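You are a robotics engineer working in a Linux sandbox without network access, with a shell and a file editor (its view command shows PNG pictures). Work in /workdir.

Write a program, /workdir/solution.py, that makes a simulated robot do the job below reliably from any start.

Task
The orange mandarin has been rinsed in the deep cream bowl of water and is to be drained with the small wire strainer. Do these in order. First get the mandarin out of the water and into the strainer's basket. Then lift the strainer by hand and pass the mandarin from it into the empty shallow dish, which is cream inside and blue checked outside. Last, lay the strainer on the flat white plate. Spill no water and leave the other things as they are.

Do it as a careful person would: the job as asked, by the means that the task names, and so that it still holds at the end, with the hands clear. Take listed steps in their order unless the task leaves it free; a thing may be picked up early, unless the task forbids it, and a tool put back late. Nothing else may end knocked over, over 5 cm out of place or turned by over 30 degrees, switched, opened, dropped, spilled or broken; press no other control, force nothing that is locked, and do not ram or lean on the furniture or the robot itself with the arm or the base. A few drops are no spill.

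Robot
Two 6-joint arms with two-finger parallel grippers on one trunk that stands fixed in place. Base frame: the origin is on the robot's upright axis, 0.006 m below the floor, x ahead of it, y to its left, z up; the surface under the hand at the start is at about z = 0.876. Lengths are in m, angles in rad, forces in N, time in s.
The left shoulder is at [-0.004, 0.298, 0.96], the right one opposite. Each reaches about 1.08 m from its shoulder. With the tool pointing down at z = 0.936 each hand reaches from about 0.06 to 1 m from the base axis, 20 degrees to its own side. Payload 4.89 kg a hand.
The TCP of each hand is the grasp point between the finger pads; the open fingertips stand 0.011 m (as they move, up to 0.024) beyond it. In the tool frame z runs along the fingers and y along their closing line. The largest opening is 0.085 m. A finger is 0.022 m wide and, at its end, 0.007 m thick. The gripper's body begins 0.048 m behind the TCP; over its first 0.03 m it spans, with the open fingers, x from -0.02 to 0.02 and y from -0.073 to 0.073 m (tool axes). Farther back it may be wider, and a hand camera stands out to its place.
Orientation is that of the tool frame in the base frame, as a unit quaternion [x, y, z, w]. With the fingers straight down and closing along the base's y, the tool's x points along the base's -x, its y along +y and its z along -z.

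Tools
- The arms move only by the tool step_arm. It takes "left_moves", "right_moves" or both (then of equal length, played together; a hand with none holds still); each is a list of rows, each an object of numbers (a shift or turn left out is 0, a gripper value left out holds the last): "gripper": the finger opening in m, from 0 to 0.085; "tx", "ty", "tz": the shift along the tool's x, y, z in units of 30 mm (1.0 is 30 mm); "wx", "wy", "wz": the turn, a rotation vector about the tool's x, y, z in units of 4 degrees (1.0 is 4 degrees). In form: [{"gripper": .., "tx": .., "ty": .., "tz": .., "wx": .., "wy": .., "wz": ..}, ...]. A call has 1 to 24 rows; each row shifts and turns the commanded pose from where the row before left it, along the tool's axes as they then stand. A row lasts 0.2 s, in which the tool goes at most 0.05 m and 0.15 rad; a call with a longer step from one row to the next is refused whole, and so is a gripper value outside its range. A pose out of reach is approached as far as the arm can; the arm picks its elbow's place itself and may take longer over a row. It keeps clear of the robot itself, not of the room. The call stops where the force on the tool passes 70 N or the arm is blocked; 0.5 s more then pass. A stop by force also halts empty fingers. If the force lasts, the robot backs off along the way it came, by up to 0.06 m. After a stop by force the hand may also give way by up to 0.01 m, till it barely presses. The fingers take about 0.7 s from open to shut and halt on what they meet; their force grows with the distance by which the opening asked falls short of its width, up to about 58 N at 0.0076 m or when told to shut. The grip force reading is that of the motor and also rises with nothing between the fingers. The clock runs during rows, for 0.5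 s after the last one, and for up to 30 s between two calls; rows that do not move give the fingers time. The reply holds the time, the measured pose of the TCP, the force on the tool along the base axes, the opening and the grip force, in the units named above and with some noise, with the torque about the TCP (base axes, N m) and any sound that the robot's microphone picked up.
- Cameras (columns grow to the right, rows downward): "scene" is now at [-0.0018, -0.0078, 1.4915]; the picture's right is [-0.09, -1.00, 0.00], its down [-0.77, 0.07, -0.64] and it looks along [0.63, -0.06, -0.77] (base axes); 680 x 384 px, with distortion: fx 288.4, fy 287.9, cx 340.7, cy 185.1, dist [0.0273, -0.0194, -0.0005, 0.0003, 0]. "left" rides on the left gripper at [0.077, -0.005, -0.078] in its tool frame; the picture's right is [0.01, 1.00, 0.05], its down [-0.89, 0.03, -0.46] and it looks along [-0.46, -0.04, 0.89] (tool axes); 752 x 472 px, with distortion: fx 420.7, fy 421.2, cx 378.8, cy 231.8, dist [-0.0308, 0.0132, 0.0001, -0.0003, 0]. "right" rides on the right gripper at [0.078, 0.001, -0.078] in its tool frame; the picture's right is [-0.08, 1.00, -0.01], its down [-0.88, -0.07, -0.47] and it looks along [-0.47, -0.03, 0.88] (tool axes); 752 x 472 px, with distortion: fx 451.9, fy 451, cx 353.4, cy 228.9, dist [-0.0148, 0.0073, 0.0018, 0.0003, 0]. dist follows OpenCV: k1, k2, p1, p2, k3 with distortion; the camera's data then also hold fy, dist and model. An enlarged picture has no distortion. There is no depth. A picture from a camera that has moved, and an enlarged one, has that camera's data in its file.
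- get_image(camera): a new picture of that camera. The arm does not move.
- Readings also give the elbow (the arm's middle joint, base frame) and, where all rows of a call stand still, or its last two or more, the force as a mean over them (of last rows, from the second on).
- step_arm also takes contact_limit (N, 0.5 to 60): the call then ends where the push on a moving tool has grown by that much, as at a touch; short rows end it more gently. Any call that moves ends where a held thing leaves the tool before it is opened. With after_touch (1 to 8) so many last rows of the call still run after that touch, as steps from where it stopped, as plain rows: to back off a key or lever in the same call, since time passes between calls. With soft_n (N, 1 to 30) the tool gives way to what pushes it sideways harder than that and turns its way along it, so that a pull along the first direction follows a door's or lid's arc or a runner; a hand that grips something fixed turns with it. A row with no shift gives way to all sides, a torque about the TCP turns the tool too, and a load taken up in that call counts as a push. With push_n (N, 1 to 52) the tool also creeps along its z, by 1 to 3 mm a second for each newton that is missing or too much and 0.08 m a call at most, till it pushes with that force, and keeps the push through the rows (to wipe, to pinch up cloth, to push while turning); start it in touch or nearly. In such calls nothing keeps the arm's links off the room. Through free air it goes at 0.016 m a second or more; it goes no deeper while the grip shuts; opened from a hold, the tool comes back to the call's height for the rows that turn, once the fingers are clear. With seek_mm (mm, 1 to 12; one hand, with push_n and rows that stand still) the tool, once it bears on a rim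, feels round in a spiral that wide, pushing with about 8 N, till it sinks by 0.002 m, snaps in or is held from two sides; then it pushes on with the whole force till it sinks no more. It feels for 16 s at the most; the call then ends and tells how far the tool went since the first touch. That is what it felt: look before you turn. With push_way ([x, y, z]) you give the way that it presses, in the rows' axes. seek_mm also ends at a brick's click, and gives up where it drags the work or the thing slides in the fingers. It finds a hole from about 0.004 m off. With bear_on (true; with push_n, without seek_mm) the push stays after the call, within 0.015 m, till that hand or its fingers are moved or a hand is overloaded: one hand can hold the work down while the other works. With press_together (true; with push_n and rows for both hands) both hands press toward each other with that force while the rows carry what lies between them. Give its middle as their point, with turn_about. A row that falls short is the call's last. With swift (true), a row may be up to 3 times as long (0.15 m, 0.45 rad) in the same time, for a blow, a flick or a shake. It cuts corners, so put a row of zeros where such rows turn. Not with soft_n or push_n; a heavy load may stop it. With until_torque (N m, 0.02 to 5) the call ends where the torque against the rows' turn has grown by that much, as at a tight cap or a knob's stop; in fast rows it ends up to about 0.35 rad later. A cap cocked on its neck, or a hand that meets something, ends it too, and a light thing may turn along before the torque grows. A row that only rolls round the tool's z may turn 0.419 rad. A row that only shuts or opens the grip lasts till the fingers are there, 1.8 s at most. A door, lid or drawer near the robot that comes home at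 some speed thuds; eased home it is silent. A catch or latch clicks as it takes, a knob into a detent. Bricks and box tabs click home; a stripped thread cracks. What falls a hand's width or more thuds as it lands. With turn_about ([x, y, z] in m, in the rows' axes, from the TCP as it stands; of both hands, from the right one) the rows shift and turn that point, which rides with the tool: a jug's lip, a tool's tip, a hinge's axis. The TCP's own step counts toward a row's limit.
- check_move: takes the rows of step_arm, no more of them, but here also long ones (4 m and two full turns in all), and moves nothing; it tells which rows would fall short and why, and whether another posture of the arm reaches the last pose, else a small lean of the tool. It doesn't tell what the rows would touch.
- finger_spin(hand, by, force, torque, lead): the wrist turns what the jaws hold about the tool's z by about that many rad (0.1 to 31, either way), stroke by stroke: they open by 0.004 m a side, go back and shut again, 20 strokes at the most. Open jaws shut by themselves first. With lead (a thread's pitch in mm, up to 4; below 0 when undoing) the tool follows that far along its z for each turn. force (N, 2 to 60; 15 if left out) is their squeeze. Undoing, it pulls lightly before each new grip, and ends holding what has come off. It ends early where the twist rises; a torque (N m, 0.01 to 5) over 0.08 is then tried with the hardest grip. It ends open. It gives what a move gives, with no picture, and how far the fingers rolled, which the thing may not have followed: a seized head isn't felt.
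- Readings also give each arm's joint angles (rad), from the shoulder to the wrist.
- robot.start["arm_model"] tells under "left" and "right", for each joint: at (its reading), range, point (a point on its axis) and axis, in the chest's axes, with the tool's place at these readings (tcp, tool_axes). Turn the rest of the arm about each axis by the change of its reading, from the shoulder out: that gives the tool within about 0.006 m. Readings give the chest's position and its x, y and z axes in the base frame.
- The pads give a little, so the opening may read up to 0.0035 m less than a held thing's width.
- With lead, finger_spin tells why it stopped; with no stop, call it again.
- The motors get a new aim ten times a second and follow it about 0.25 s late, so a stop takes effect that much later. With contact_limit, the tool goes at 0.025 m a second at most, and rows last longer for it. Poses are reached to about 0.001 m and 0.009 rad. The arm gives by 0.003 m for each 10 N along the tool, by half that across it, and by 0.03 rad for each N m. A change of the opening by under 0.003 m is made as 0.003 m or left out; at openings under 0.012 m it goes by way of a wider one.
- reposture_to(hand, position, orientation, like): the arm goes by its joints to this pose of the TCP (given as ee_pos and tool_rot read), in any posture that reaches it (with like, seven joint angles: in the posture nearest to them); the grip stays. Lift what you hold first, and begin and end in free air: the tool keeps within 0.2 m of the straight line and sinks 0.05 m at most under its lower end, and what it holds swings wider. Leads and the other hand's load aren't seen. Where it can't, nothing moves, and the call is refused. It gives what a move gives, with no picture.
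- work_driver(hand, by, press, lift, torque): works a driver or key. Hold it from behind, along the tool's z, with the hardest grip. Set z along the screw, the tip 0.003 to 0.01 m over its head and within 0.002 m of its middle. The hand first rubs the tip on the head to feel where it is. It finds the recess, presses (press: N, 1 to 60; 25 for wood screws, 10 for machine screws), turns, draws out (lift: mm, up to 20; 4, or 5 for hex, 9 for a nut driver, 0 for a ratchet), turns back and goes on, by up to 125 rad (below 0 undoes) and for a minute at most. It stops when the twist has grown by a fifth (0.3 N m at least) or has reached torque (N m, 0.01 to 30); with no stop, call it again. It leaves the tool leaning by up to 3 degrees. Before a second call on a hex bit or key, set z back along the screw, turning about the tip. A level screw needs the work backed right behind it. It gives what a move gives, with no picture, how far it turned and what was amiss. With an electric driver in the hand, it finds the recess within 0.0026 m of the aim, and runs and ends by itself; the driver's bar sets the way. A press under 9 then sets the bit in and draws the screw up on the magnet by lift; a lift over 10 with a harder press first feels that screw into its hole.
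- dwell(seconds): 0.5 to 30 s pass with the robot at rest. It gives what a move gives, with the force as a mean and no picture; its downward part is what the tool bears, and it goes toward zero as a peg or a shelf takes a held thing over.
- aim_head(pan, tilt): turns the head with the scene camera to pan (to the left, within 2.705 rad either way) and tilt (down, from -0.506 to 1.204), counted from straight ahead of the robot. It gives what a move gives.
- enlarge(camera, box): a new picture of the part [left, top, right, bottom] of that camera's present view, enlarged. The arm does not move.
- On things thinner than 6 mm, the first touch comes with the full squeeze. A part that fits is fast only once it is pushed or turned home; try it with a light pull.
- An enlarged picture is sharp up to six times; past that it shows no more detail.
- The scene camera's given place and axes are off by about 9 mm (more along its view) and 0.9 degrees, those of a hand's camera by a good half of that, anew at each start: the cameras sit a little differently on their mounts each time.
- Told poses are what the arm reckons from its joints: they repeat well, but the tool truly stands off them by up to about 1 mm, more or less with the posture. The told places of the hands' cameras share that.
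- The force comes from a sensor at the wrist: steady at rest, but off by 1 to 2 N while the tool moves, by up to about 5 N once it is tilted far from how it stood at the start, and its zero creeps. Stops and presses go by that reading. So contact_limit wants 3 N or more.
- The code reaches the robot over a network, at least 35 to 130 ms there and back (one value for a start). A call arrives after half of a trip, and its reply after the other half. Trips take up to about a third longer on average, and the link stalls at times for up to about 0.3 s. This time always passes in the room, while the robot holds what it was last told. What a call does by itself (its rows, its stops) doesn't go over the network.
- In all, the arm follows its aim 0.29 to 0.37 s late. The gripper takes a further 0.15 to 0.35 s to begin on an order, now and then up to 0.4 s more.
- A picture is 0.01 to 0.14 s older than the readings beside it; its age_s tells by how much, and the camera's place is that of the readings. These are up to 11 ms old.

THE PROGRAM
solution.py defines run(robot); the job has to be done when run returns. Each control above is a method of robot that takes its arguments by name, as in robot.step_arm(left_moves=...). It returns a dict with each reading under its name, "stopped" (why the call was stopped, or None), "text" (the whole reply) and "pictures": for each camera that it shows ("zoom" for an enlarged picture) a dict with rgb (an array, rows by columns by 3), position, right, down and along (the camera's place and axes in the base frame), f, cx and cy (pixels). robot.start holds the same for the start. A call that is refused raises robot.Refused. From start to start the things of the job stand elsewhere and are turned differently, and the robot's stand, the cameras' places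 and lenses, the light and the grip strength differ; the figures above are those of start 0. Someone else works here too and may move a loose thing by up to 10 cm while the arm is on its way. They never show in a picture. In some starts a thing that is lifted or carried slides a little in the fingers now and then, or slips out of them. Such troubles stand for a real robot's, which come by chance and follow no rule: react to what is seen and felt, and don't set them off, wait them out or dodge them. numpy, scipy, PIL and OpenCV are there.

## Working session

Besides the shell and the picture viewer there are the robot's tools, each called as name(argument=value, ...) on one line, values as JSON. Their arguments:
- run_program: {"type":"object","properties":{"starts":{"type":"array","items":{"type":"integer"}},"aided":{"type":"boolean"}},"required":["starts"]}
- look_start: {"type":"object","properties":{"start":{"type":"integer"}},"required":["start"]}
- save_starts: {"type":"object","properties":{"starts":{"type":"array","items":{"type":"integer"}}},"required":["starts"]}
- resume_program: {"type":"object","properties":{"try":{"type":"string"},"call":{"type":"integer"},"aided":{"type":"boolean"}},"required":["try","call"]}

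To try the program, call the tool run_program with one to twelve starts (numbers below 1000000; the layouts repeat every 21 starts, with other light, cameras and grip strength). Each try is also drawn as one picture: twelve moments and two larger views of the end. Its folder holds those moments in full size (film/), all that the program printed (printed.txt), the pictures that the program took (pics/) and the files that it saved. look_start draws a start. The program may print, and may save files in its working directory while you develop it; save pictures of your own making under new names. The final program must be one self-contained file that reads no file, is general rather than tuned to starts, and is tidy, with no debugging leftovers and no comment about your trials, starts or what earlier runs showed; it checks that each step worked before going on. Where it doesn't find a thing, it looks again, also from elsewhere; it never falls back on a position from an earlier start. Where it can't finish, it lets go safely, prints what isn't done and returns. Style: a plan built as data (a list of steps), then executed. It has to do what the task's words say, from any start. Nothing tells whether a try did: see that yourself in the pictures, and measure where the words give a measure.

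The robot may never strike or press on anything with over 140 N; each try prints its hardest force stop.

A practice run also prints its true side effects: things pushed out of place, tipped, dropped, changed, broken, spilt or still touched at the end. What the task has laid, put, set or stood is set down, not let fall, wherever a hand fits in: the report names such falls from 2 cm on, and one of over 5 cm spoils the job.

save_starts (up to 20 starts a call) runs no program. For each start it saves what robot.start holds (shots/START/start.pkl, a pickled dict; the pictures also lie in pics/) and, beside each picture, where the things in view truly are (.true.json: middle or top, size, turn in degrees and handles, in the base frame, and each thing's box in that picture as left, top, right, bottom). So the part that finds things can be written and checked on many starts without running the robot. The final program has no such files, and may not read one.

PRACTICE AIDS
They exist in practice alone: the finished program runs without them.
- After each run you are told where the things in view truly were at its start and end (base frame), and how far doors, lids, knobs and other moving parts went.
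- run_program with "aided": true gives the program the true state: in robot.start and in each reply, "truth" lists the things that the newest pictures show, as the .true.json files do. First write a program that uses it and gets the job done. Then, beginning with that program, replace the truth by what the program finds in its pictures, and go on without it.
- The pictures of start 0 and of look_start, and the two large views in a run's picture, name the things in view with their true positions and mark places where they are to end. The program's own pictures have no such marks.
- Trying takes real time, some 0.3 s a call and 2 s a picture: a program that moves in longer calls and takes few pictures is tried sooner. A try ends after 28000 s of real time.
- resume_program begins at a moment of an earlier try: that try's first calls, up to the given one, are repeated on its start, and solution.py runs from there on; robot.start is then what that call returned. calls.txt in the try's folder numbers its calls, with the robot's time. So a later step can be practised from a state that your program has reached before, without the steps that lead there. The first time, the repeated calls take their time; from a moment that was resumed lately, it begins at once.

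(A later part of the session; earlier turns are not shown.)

View /tmp/m0.png

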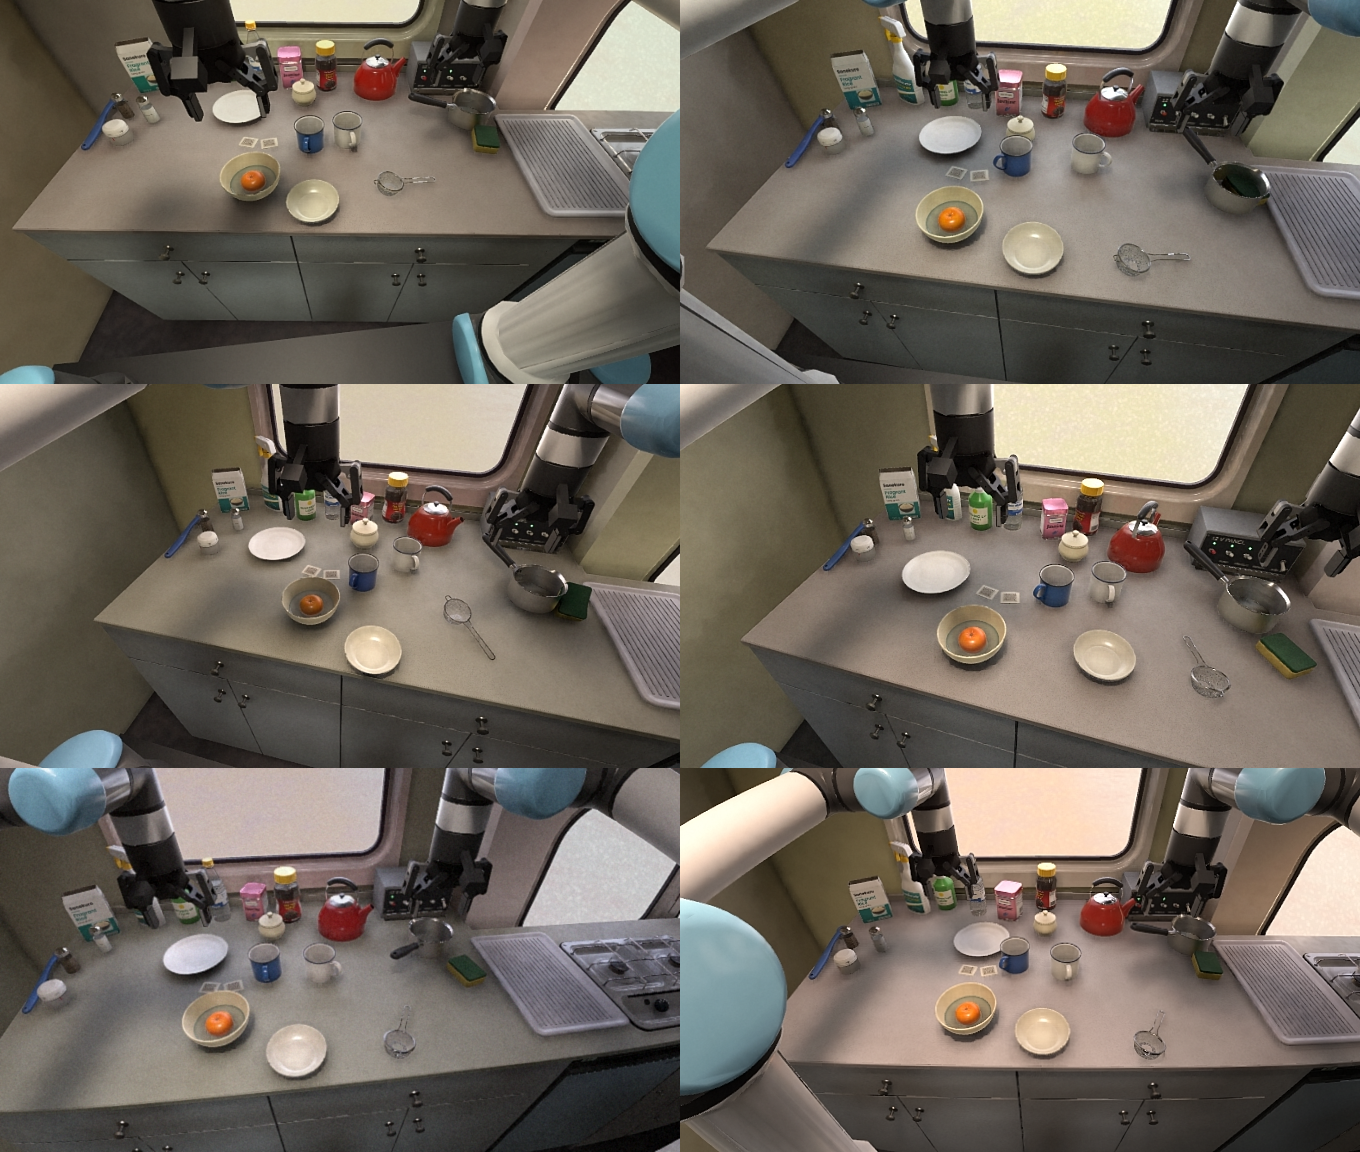

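View /tmp/m1.png

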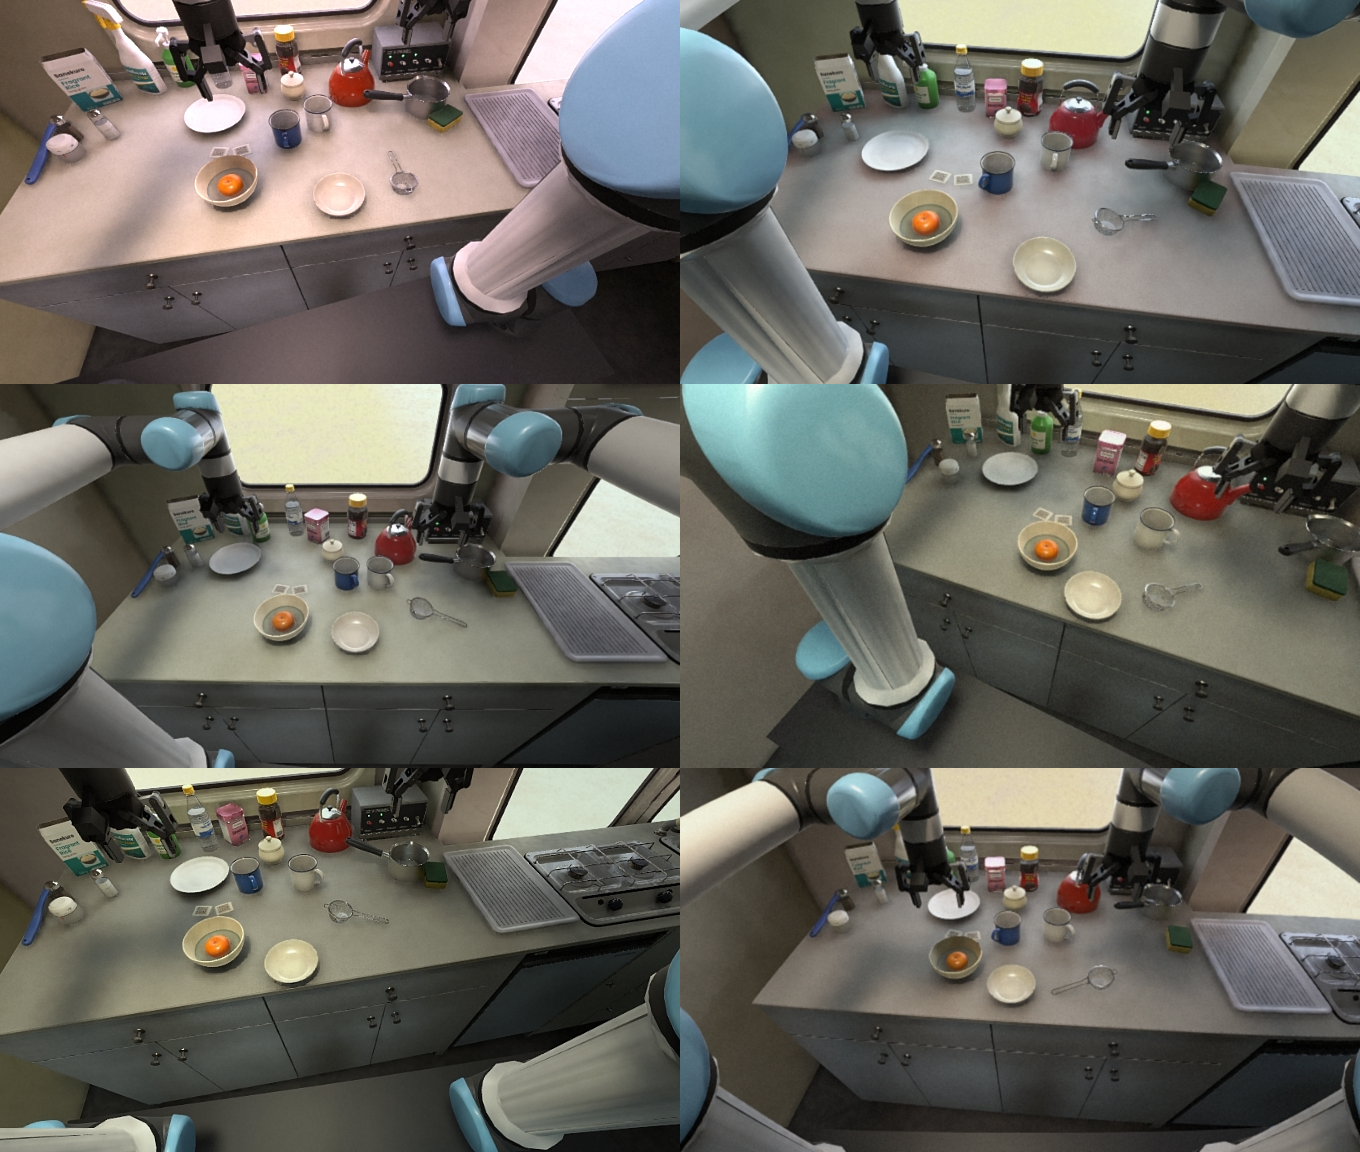

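View /tmp/m2.png

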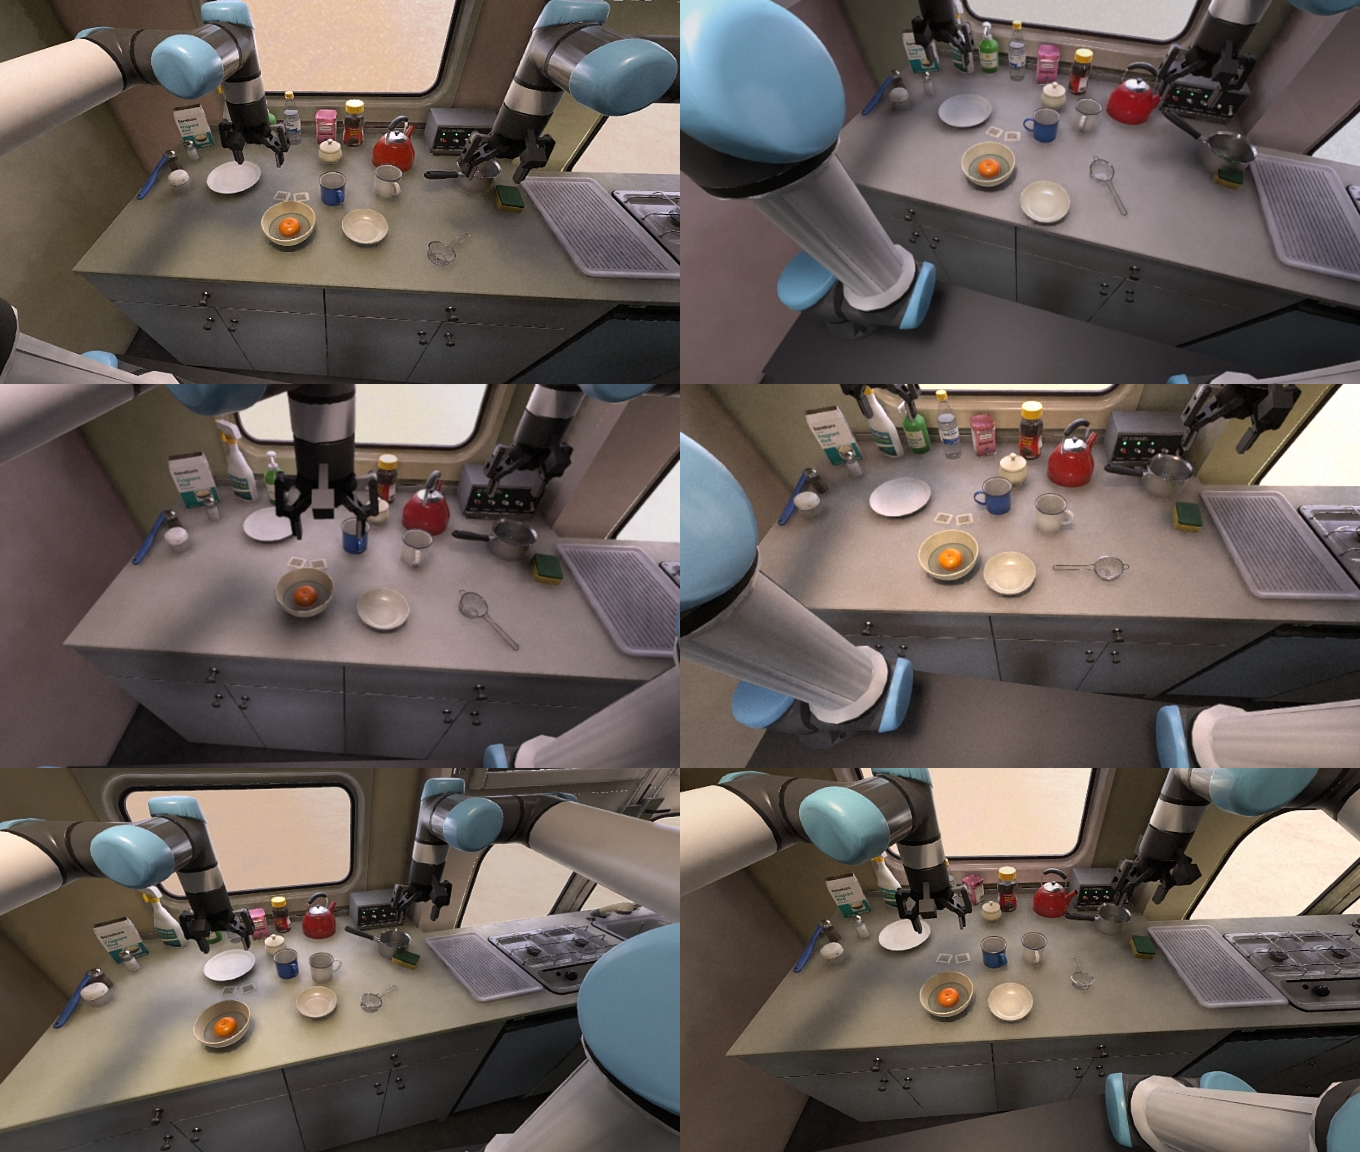

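```bash
mkdir -p /workdir/dev && cd /workdir && cat > dev/base.py <<'E'
import numpy as np, pickle, time
from scipy.spatial.transform import Rotation as Rot

def unit(v):
    v=np.asarray(v,float); return v/np.linalg.norm(v)
def rz(a): return Rot.from_rotvec([0,0,a]).as_matrix()
def rot(ax,a): return Rot.from_rotvec(unit(ax)*a).as_matrix()
DOWN=np.diag([-1.,1,-1])
class Bot:
    def __init__(s,robot):
        s.r=robot; s.last=robot.start; s.shots=[]
        s.mount={}
        for h in ('left','right'):
            pic=robot.start['pictures'].get(h) or robot.get_image(camera=h)['pictures'][h]
            p,R=s.pose(h)
            s.mount[h]=(R.T@(pic['position']-p),R.T@np.array([pic['right'],pic['down'],pic['along']]).T)
        s.T={}
        s.note(robot.start)
    def note(s,r):
        for t in r.get('truth',[]) or []:
            s.T[t['name']]=t
    def pose(s,h):
        return np.array(s.last[h+'_ee_pos']),Rot.from_quat(s.last[h+'_tool_rot']).as_matrix()
    def rows(s,h,way,step=0.045,turn=0.14,grip=None):
        p,R=s.pose(h); out=[]
        for q,Q in way:
            Q=R if Q is None else Q
            q=np.asarray(q,float)
            w=Rot.from_matrix(R.T@Q).as_rotvec()
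            n=max(1,int(np.ceil(max(np.linalg.norm(q-p)/step,np.linalg.norm(w)/turn))))
            for i in range(n):
                Ri=R@Rot.from_rotvec(w*i/n).as_matrix()
                t=Ri.T@(q-p)/n/0.03; ww=w/n/np.radians(4)
                row=dict(zip(('tx','ty','tz','wx','wy','wz'),map(float,[*t,*ww])))
                if grip is not None: row['gripper']=grip
                out.append(row)
            p,R=q,Q
        return out
    def go(s,h,way,step=0.045,turn=0.14,grip=None,**kw):
        rows=s.rows(h,way,step,turn,grip)
        for i in range(0,len(rows),24):
            s.last=s.r.step_arm(**{h+'_moves':rows[i:i+24]},**kw); s.note(s.last)
            if s.last['stopped']:
                print('stopped',s.last['stopped']); break
        p,R=s.pose(h)
        print('go',h,'t',s.last['t'],'err',np.round(p-way[-1][0],4),'F',s.last[h+'_force'],'M',s.last[h+'_moment'],'w',s.last[h+'_grip_width'],s.last[h+'_grasp_force'],list(s.last.get('pictures',{})))
        return s.last
    def grip(s,h,w):
        s.last=s.r.step_arm(**{h+'_moves':[{'gripper':w}]}); s.note(s.last)
        print('grip',h,w,s.last[h+'_grip_width'],s.last[h+'_grasp_force'],s.last[h+'_force'],s.last['stopped'])
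        return s.last
    def shot(s,cam,tag='',box=None):
        r=s.r.get_image(camera=cam) if box is None else s.r.enlarge(camera=cam,box=[int(b) for b in box])
        s.note(r)
        pic=dict(list(r['pictures'].values())[0]); pic['tag']=tag; pic['cam']=cam; pic['truth']=r.get('truth'); pic['read']={k:v for k,v in r.items() if k not in('pictures','truth')}
        s.shots.append(pic)
        return pic
    def save(s): pickle.dump(s.shots,open('shots.pkl','wb'))
    def view(s,h,target,dist,yaw,pitch):
        """tool pose so the camera looks at target; pitch 0 = straight down; yaw = heading"""
        along=rz(yaw)@np.array([np.sin(pitch),0,-np.cos(pitch)]); right=rz(yaw)@np.array([0,1.,0]); down=np.cross(along,right)
        C=np.array([right,down,along]).T
        mp,mR=s.mount[h]
        R=Rot.from_matrix(C@mR.T).as_matrix()
        return np.asarray(target)-dist*along-R@mp,R
def project(pic,P):
    d=np.asarray(P,float)-pic['position']
    x=d@pic['right']/(d@pic['along']); y=d@pic['down']/(d@pic['along'])
    k1,k2,p1,p2,k3=pic.get('dist',np.zeros(5))
    r2=x*x+y*y; g=1+r2*(k1+r2*(k2+r2*k3))
    xd=x*g+2*p1*x*y+p2*(r2+2*x*x); yd=y*g+p1*(r2+2*y*y)+2*p2*x*y
    return np.stack([pic['f']*xd+pic['cx'],pic.get('fy',pic['f'])*yd+pic['cy']],-1)
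E
cat > dev/e1.py <<'E'
def run(robot):
    b=Bot(robot)
    print(type(robot.start['truth']))
    S=b.T['tea strainer']; c=np.array(S['centre'])
    b.go('right',[b.view('right',c,0.25,0,0)])
    print(b.last['text'])
    b.shot('right','top')
    b.go('right',[b.view('right',c,0.17,0,0)]); p=b.shot('right','top2')
    print(p['read'])
    b.shot('right','zoom',[380,100,700,330])
    b.go('right',[b.view('right',c,0.2,0,1.0)]); b.shot('right','side')
    b.go('right',[b.view('right',c,0.22,0.17,1.35)]); b.shot('right','side')
    b.shot('right','zoom',[140,100,600,330])
    b.go('right',[b.view('right',c,0.3,0,0.4)])
    m=np.array(b.T['mandarin']['centre'])
    b.go('left',[b.view('left',m,0.25,0,0.)]); b.shot('left','mand')
    b.go('left',[b.view('left',m,0.25,0,0.7)]); b.shot('left','mand')
    m=np.array(b.T['checked dish']['centre'])
    b.go('left',[b.view('left',m,0.25,0,0.)]); b.shot('left','dish')
    b.go('left',[b.view('left',m,0.25,-0.3,1.0)]); b.shot('left','dish')
    b.go('left',[b.view('left',m,0.35,0,0.4)])
    m=np.array(b.T['side plate']['centre'])
    b.go('left',[b.view('left',m,0.35,0,0.4)]); b.shot('left','plate')
    print(robot.check_move(left_moves=[{'tx':-20.0}]))
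    print(robot.check_move(left_moves=[{'tx':2.0}]))
    b.shot('scene')
    b.save()
E
cat dev/base.py dev/e1.py > solution.py
```

```text
(no output)
```

run_program(starts=[0], aided=true)

```text
start 0: the program ran to its end; ended at 23 s after 25 calls; force stops 0; side effects: none; picture: runs/003_start0/film.png
truly, at the start (base frame, m): mandarin middle [0.522, 0.158, 0.907], turned -112.0 degrees; tea strainer middle [0.492, -0.244, 0.9], turned 100.0 degrees; checked dish middle [0.45, 0.006, 0.891], turned 119.0 degrees; side plate middle [0.885, 0.234, 0.886], turned -120.0 degrees; sponge middle [0.639, -0.53, 0.892]; enamel mug middle [0.68, -0.111, 0.916], turned -171.0 degrees; milk pan middle [0.773, -0.453, 0.924], turned 85.0 degrees; cereal bowl middle [0.522, 0.158, 0.91], turned -112.0 degrees; linen drawer middle [0.518, -0.287, 0.746], slid to 0.0 (shut 0.0, open 0.36); main switch middle [0.914, -0.406, 0.945], turned to 48.0 degrees (shut 0.0, open 48.0); water pump switch middle [0.909, -0.451, 0.945], turned to 48.0 degrees (shut 0.0, open 48.0); enamel mug middle [0.669, 0.007, 0.916], turned 168.0 degrees; fridge switch middle [0.904, -0.496, 0.945], turned to 48.0 degrees (shut 0.0, open 48.0)
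truly, at the end (base frame, m): mandarin middle [0.522, 0.158, 0.907], turned -112.0 degrees; tea strainer middle [0.492, -0.244, 0.9], turned 100.0 degrees; checked dish middle [0.45, 0.006, 0.891], turned 119.0 degrees; side plate middle [0.885, 0.234, 0.886], turned -120.0 degrees; lid middle [1.063, 0.175, 1.086], turned -152.0 degrees; tea bag middle [0.713, 0.197, 0.879]; tea bag middle [0.703, 0.133, 0.879]; washing-up liquid pump middle [1.103, 0.292, 1.047], slid to -0.0 (shut 0.0, open 0.013); still water bottle middle [1.063, 0.175, 0.982], turned -152.0 degrees; sugar bowl lid middle [0.913, 0.018, 0.947], turned -110.0 degrees; lid middle [1.042, 0.059, 0.99], turned -88.0 degrees; sugar bowl middle [0.913, 0.018, 0.907], turned -110.0 degrees; enamel mug middle [0.68, -0.111, 0.916], turned -171.0 degrees; tea tin middle [1.042, 0.059, 0.936], turned -88.0 degrees; enamel mug middle [0.669, 0.007, 0.916], turned 168.0 degrees; washing-up liquid bottle middle [1.112, 0.289, 0.946], turned -110.0 degrees
truly, parts that move: linen drawer slides from 0 (shut) to 360 (open) mm: 0 at the start, 0 to 0 on the way, 0 at the end; main switch turns from 0 (shut) to 48 (open) degrees: 48 at the start, 48 to 48 on the way, 48 at the end; water pump switch turns from 0 (shut) to 48 (open) degrees: 48 at the start, 48 to 48 on the way, 48 at the end; fridge switch turns from 0 (shut) to 48 (open) degrees: 48 at the start, 48 to 48 on the way, 48 at the end; utensil drawer slides from 0 (shut) to 360 (open) mm: 0 at the start, 0 to 0 on the way, 0 at the end; washing-up liquid pump slides from 0 (shut) to 13 (open) mm: -0 at the start, -0 to -0 on the way, -0 at the end
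, 'centre': [0.522, 0.158, 0.907], 'size': [0.062, 0.062, 0.046], 'yaw': -112.0, 'tilt': 0, 'foot_top_z': [0.884, 0.93]}, {'name': 'tea strainer', 'centre': [0.492, -0.244, 0.9], 'size': [0.184, 0.065, 0.047], 'yaw': 100.0, 'tilt': 0, 'foot_top_z': [0.876, 0.923], 'handles': [[0.498, -0.284, 0.89]]}, {'name': 'checked dish', 'centre': [0.45, 0.006, 0.891], 'size': [0.132, 0.129, 0.031], 'yaw': 119.0, 'tilt': 0, 'foot_top_z': [0.876, 0.907]}, {'name': 'side plate', 'centre': [0.885, 0.234, 0.886], 'size': [0.19, 0.187, 0.02], 'yaw': -120.0, 'tilt': 0, 'foot_top_z': [0.876, 0.896]}, {'name': 'lid', 'centre': [1.063, 0.175, 1.086], 'size': [0.032, 0.032, 0.013], 'yaw': -152.0, 'tilt': 0, 'foot_top_z': [1.079, 1.092]}, {'name': 'tea bag', 'centre': [0.713, 0.197, 0.879], 'corners': [[0.732, 0.21, 0.879], [0.706, 0.218, 0.879], [0.694, 0.184, 0.879], [0.721, 0.175, 0.879]], 'top_z': 0.882}, {'name': 'tea bag', 'centre': [0.703, 0.133, 0.879], 'corners': [[0.719, 0.116, 0.879], [0.714, 0.153, 0.879], [0.686, 0.149, 0.879], [0.692, 0.112, 0.879]], 'top_z': 0.882}, {'name': 'still water bottle', 'centre': [1.063, 0.175, 0.982], 'size': [0.064, 0.064, 0.213], 'yaw': -152.0, 'tilt': 0, 'foot_top_z': [0.876, 1.089]}, {'name': 'sugar bowl lid', 'centre': [0.913, 0.018, 0.947], 'size': [0.074, 0.074, 0.034], 'yaw': -110.0, 'tilt': 0, 'foot_top_z': [0.931, 0.964], 'handles': [[0.913, 0.018, 0.96]]}, {'name': 'lid', 'centre': [1.042, 0.059, 0.99], 'size': [0.087, 0.087, 0.019], 'yaw': -88.0, 'tilt': 0, 'foot_top_z': [0.98, 0.999]}, {'name': 'sugar bowl', 'centre': [0.913, 0.018, 0.907], 'size': [0.084, 0.084, 0.061], 'yaw': -110.0, 'tilt': 0, 'foot_top_z': [0.876, 0.937]}, {'name': 'enamel mug', 'centre': [0.68, -0.111, 0.916], 'size': [0.118, 0.086, 0.08], 'yaw': -171.0, 'tilt': 0, 'foot_top_z':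 [0.876, 0.956], 'handles': [[0.623, -0.12, 0.927]]}, {'name': 'tea tin', 'centre': [1.042, 0.059, 0.936], 'size': [0.078, 0.078, 0.12], 'yaw': -88.0, 'tilt': 0, 'foot_top_z': [0.876, 0.996]}, {'name': 'enamel mug', 'centre': [0.669, 0.007, 0.916], 'size': [0.118, 0.086, 0.08], 'yaw': 168.0, 'tilt': 0, 'foot_top_z': [0.876, 0.956], 'handles': [[0.614, 0.018, 0.927]]}, {'name': 'washing-up liquid bottle', 'centre': [1.112, 0.289, 0.946], 'size': [0.078, 0.078, 0.14], 'yaw': -110.0, 'tilt': 0, 'foot_top_z': [0.876, 1.016]}, {'name': 'salt shaker', 'centre': [0.855, 0.518, 0.921], 'size': [0.044, 0.044, 0.09], 'yaw': -65.0, 'tilt': 0, 'foot_top_z': [0.876, 0.966]}], 'pictures': {}}
```

```bash
cd /workdir && ls -R runs/003_start0 | head -60; cut -c1-900 runs/003_start0/printed.txt; cat runs/003_start0/calls.txt | cut -c1-200
```

```text
runs/003_start0:
calls.txt
film
film.png
pics
printed.txt
shots.pkl
solution.py

runs/003_start0/film:
00_0s.png
01_5s.png
02_5s.png
03_11s.png
04_11s.png
05_17s.png
06_17s.png
07_23s.png
08_23s.png
09_23s.png
10_23s.png
11_23s.png

runs/003_start0/pics:
000_left.json
000_left.png
000_right.json
000_right.png
000_scene.json
000_scene.png
002_right.json
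002_right.png
004_right.json
004_right.png
005_zoom.json
005_zoom.png
008_right.json
008_right.png
010_right.json
010_right.png
011_zoom.json
011_zoom.png
015_left.json
015_left.png
017_left.json
017_left.png
019_left.json
019_left.png
022_left.json
022_left.png
026_left.json
026_left.png
029_scene.json
029_scene.png
<class 'list'>
go right t 1.5 err [ 0.0001  0.0003 -0.0003] F [0.8, -1.0, 1.4] M [0.13, 0.01, -0.08] w 0.0852 0.0 []
t: 1.5
left_ee_pos: [0.3733, 0.1046, 1.2347]
left_tool_rot: [0.0, 1.0, 0.0, 0.0]
left_force: [-0.1, -0.9, -0.2]
left_moment: [0.12, 0.01, 0.01]
left_grip_width: 0.0852
left_grasp_force: 0.0
left_joint angles: [0.482, -0.133, 0.0, 1.457, 1.325, 1.571, 0.482]
left_elbow: [0.0069, 0.44, 1.381]
right_ee_pos: [0.5237, -0.2388, 1.0443]
right_tool_rot: [-0.039, 0.969, 0.005, -0.242]
right_force: [0.8, -1.0, 1.4]
right_moment: [0.13, 0.01, -0.08]
right_grip_width: 0.0852
right_grasp_force: 0.0
right_joint angles: [0.086, 0.278, 0.0, 1.457, 1.246, 1.541, -0.003]
right_elbow: [0.1749, -0.403, 1.3691]
right joints allow a turn about the tool's z of: [2.967, -2.967]
chest position: [-0.0001, -0.0001, 0.9598]
chest axes: [[1.0, 0.0001, 0.0002], [-0.0001, 1.0, 0.0], [-0.0002, 0.0, 1.0]]
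head pan, tilt: [-0.093, 0.883]
go right t 2.7 err [-0.0004  0.0004  0.0008] F [0.9, -0.8, 1.5] M [0.12, 0.0, -0.05] w 0.0852 0.1 []
{'stopped': None, 'text': 'taken', 'taken': ''}
go right t 5.2 err [-0.0002 -0.0012 -0.0006] F [0.9, 0.8, -0.9] M [-0.1, 0.05, -0.03] w 0.0852 0.1 []
go right t 6.6 err [0.0105 0.0047 0.0053] F [1.1, 0.9, -0.9] M [-0.08, 0.04, -0.05] w 0.0852 0.1 []
go right t 8.9 err [-0.0009 -0.0002  0.0008] F [0.0, -0.2, -0.1] M [0.03, 0.0, -0.01] w 0.0852 0.0 []
go left t 10.8 err [-0.     -0.     -0.0004] F [-1.4, -1.2, 1.3] M [0.13, -0.24, -0.08] w 0.0852 0.0 []
go left t 12.8 err [-0.0007 -0.0003  0.0001] F [0.1, 0.0, 0.2] M [0.01, 0.02, 0.02] w 0.0852 0.2 []
go left t 14.8 err [-0.0004  0.0003  0.0002] F [-1.6, -1.3, 0.9] M [0.14, -0.25, -0.09] w 0.0852 0.2 []
go left t 17.3 err [ 0.0002 -0.0003 -0.0002] F [0.7, 1.4, -0.3] M [-0.13, 0.06, -0.1] w 0.0852 0.1 []
go left t 19.1 err [-0.0002  0.0004  0.0003] F [-0.1, -0.8, -0.2] M [0.11, 0.0, -0.02] w 0.0852 0.0 []
go left t 22.9 err [ 0.0007 -0.0029 -0.0013] F [-0.3, -1.2, 0.0] M [0.17, -0.04, -0.01] w 0.0852 0.1 []
{'stopped': None, 'text': 'left hand would fall short: row 1 (row 1: joint 3 at its end (1 is at the shoulder); short by 0.586 m and 0.0 rad; no clear posture reaches the last pose from here)', 'left hand would fall short': 'row 1 (row 1: joint 3 at its end (1 is at the shoulder); short by 0.586 m and 0.0 rad; no clear posture reaches the last pose from here)', 'truth': [{'name': 'mandarin', 'centre': [0.522, 0.158, 0.907], 'size': [0.062, 0.062, 0.046], 'yaw': -112.0, 'tilt': 0, 'foot_top_z': [0.884, 0.93]}, {'name': 'tea strainer', 'centre': [0.492, -0.244, 0.9], 'size': [0.184, 0.065, 0.047], 'yaw': 100.0, 'tilt': 0, 'foot_top_z': [0.876, 0.923], 'handles': [[0.498, -0.284, 0.89]]}, {'name':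 'checked dish', 'centre': [0.45, 0.006, 0.891], 'size': [0.132, 0.129, 0.031], 'yaw': 119.0, 'tilt': 0, 'foot_top_z': [0.876, 0.907]}, {'name': 'side plate', 'centre': [0.885, 0.234, 0.886], 'size
{'stopped': None, 'text': 'every row is in reach', 'every row is in reach': '', 'truth': [{'name': 'mandarin', 'centre': [0.522, 0.158, 0.907], 'size': [0.062, 0.062, 0.046], 'yaw': -112.0, 'tilt': 0, 'foot_top_z': [0.884, 0.93]}, {'name': 'tea strainer', 'centre': [0.492, -0.244, 0.9], 'size': [0.184, 0.065, 0.047], 'yaw': 100.0, 'tilt': 0, 'foot_top_z': [0.876, 0.923], 'handles': [[0.498, -0.284, 0.89]]}, {'name': 'checked dish', 'centre': [0.45, 0.006, 0.891], 'size': [0.132, 0.129, 0.031], 'yaw': 119.0, 'tilt': 0, 'foot_top_z': [0.876, 0.907]}, {'name': 'side plate', 'centre': [0.885, 0.234, 0.886], 'size': [0.19, 0.187, 0.02], 'yaw': -120.0, 'tilt': 0, 'foot_top_z': [0.876, 0.896]}, {'name': 'lid', 'centre': [1.063, 0.175, 1.086], 'size': [0.032, 0.032, 0.013], 'yaw': -152.0, 'tilt': 0, 'foot_top_z': [1.079, 1.092]}, {'name': 'tea bag', 'centre': [0.713, 0.197, 0.879], 'corners': [[
1 1.5 s step_arm
2 1.6 s get_image
3 2.7 s step_arm
4 2.8 s get_image
5 2.9 s enlarge
6 5.2 s step_arm
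7 5.3 s get_image
8 6.6 s step_arm
9 6.7 s get_image
10 6.8 s enlarge
11 8.9 s step_arm
12 10.8 s step_arm
13 10.9 s get_image
14 12.8 s step_arm
15 12.9 s get_image
16 14.8 s step_arm
17 14.9 s get_image
18 17.3 s step_arm
19 17.4 s get_image
20 19.1 s step_arm
21 22.9 s step_arm
22 23.0 s get_image
23 23.1 s check_move
24 23.2 s check_move
25 23.4 s get_image
```

View /workdir/runs/003_start0/film.png

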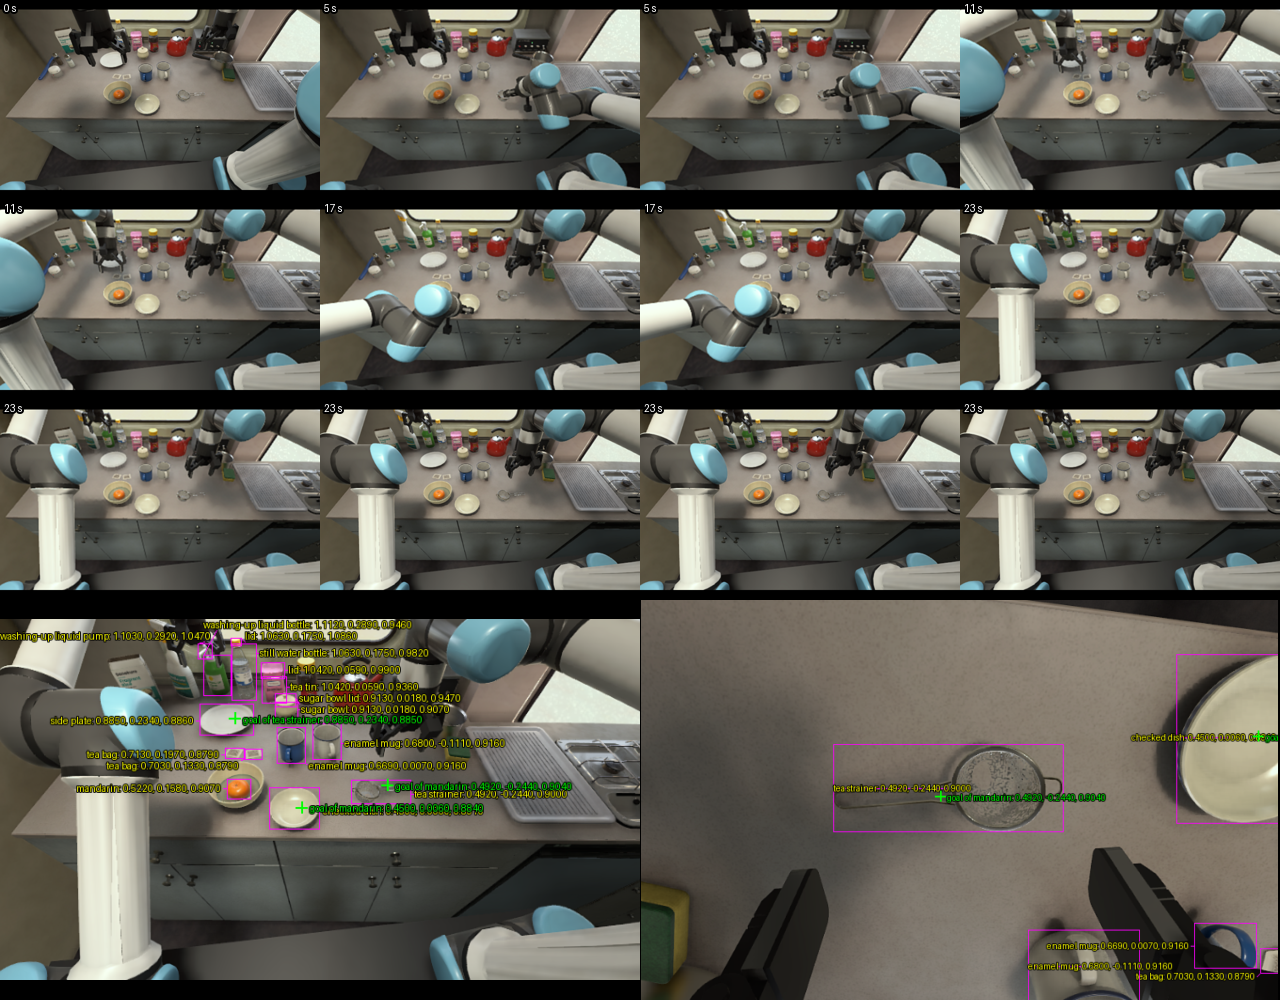

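```bash
cd /workdir && cat > dev/mont.py <<'E'
import sys, numpy as np, cv2
def mont(ims,out,cols=2,w=752,h=472,labels=None):
    T=[]
    for k,im in enumerate(ims):
        if isinstance(im,str):
            lab=im.split('/')[-1]; im=cv2.imread(im)
        else: im=np.ascontiguousarray(im[...,::-1]); lab=''
        if labels: lab=labels[k]
        s=min(w/im.shape[1],h/im.shape[0]); im=cv2.resize(im,None,fx=s,fy=s,interpolation=cv2.INTER_AREA if s<1 else cv2.INTER_CUBIC)
        t=np.zeros((h,w,3),np.uint8); t[:min(h,im.shape[0]),:min(w,im.shape[1])]=im[:h,:w]
        cv2.putText(t,lab,(4,16),0,0.5,(0,255,255),1); T.append(t)
    while len(T)%cols: T.append(T[0]*0)
    cv2.imwrite(out,np.vstack([np.hstack(T[i:i+cols]) for i in range(0,len(T),cols)]))
if __name__=='__main__':
    cols=int(sys.argv[2]); w=int(sys.argv[3])
    mont(sys.argv[4:],sys.argv[1],cols,w,int(w*472/752))
E
P=runs/003_start0/pics; python3 dev/mont.py /tmp/a.png 2 752 $P/002_right.png $P/004_right.png $P/005_zoom.png $P/008_right.png $P/010_right.png $P/011_zoom.png;  python3 dev/mont.py /tmp/b.png 2 752 $P/015_left.png $P/017_left.png $P/019_left.png $P/022_left.png $P/026_left.png; cat $P/005_zoom.json; python3 -c "
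import cv2; print(cv2.imread('$P/005_zoom.png').shape, cv2.imread('$P/011_zoom.png').shape)"
```

```text
{"position": [0.4917, -0.2442, 1.0707], "right": [0.0029, 1.0, 0.0068], "down": [1.0, -0.0029, -0.0007], "along": [-0.0007, 0.0068, -1.0], "f": 919.0, "cx": -6.1, "cy": 265.6, "age_s": 0.038}(472, 752, 3) (472, 752, 3)
```

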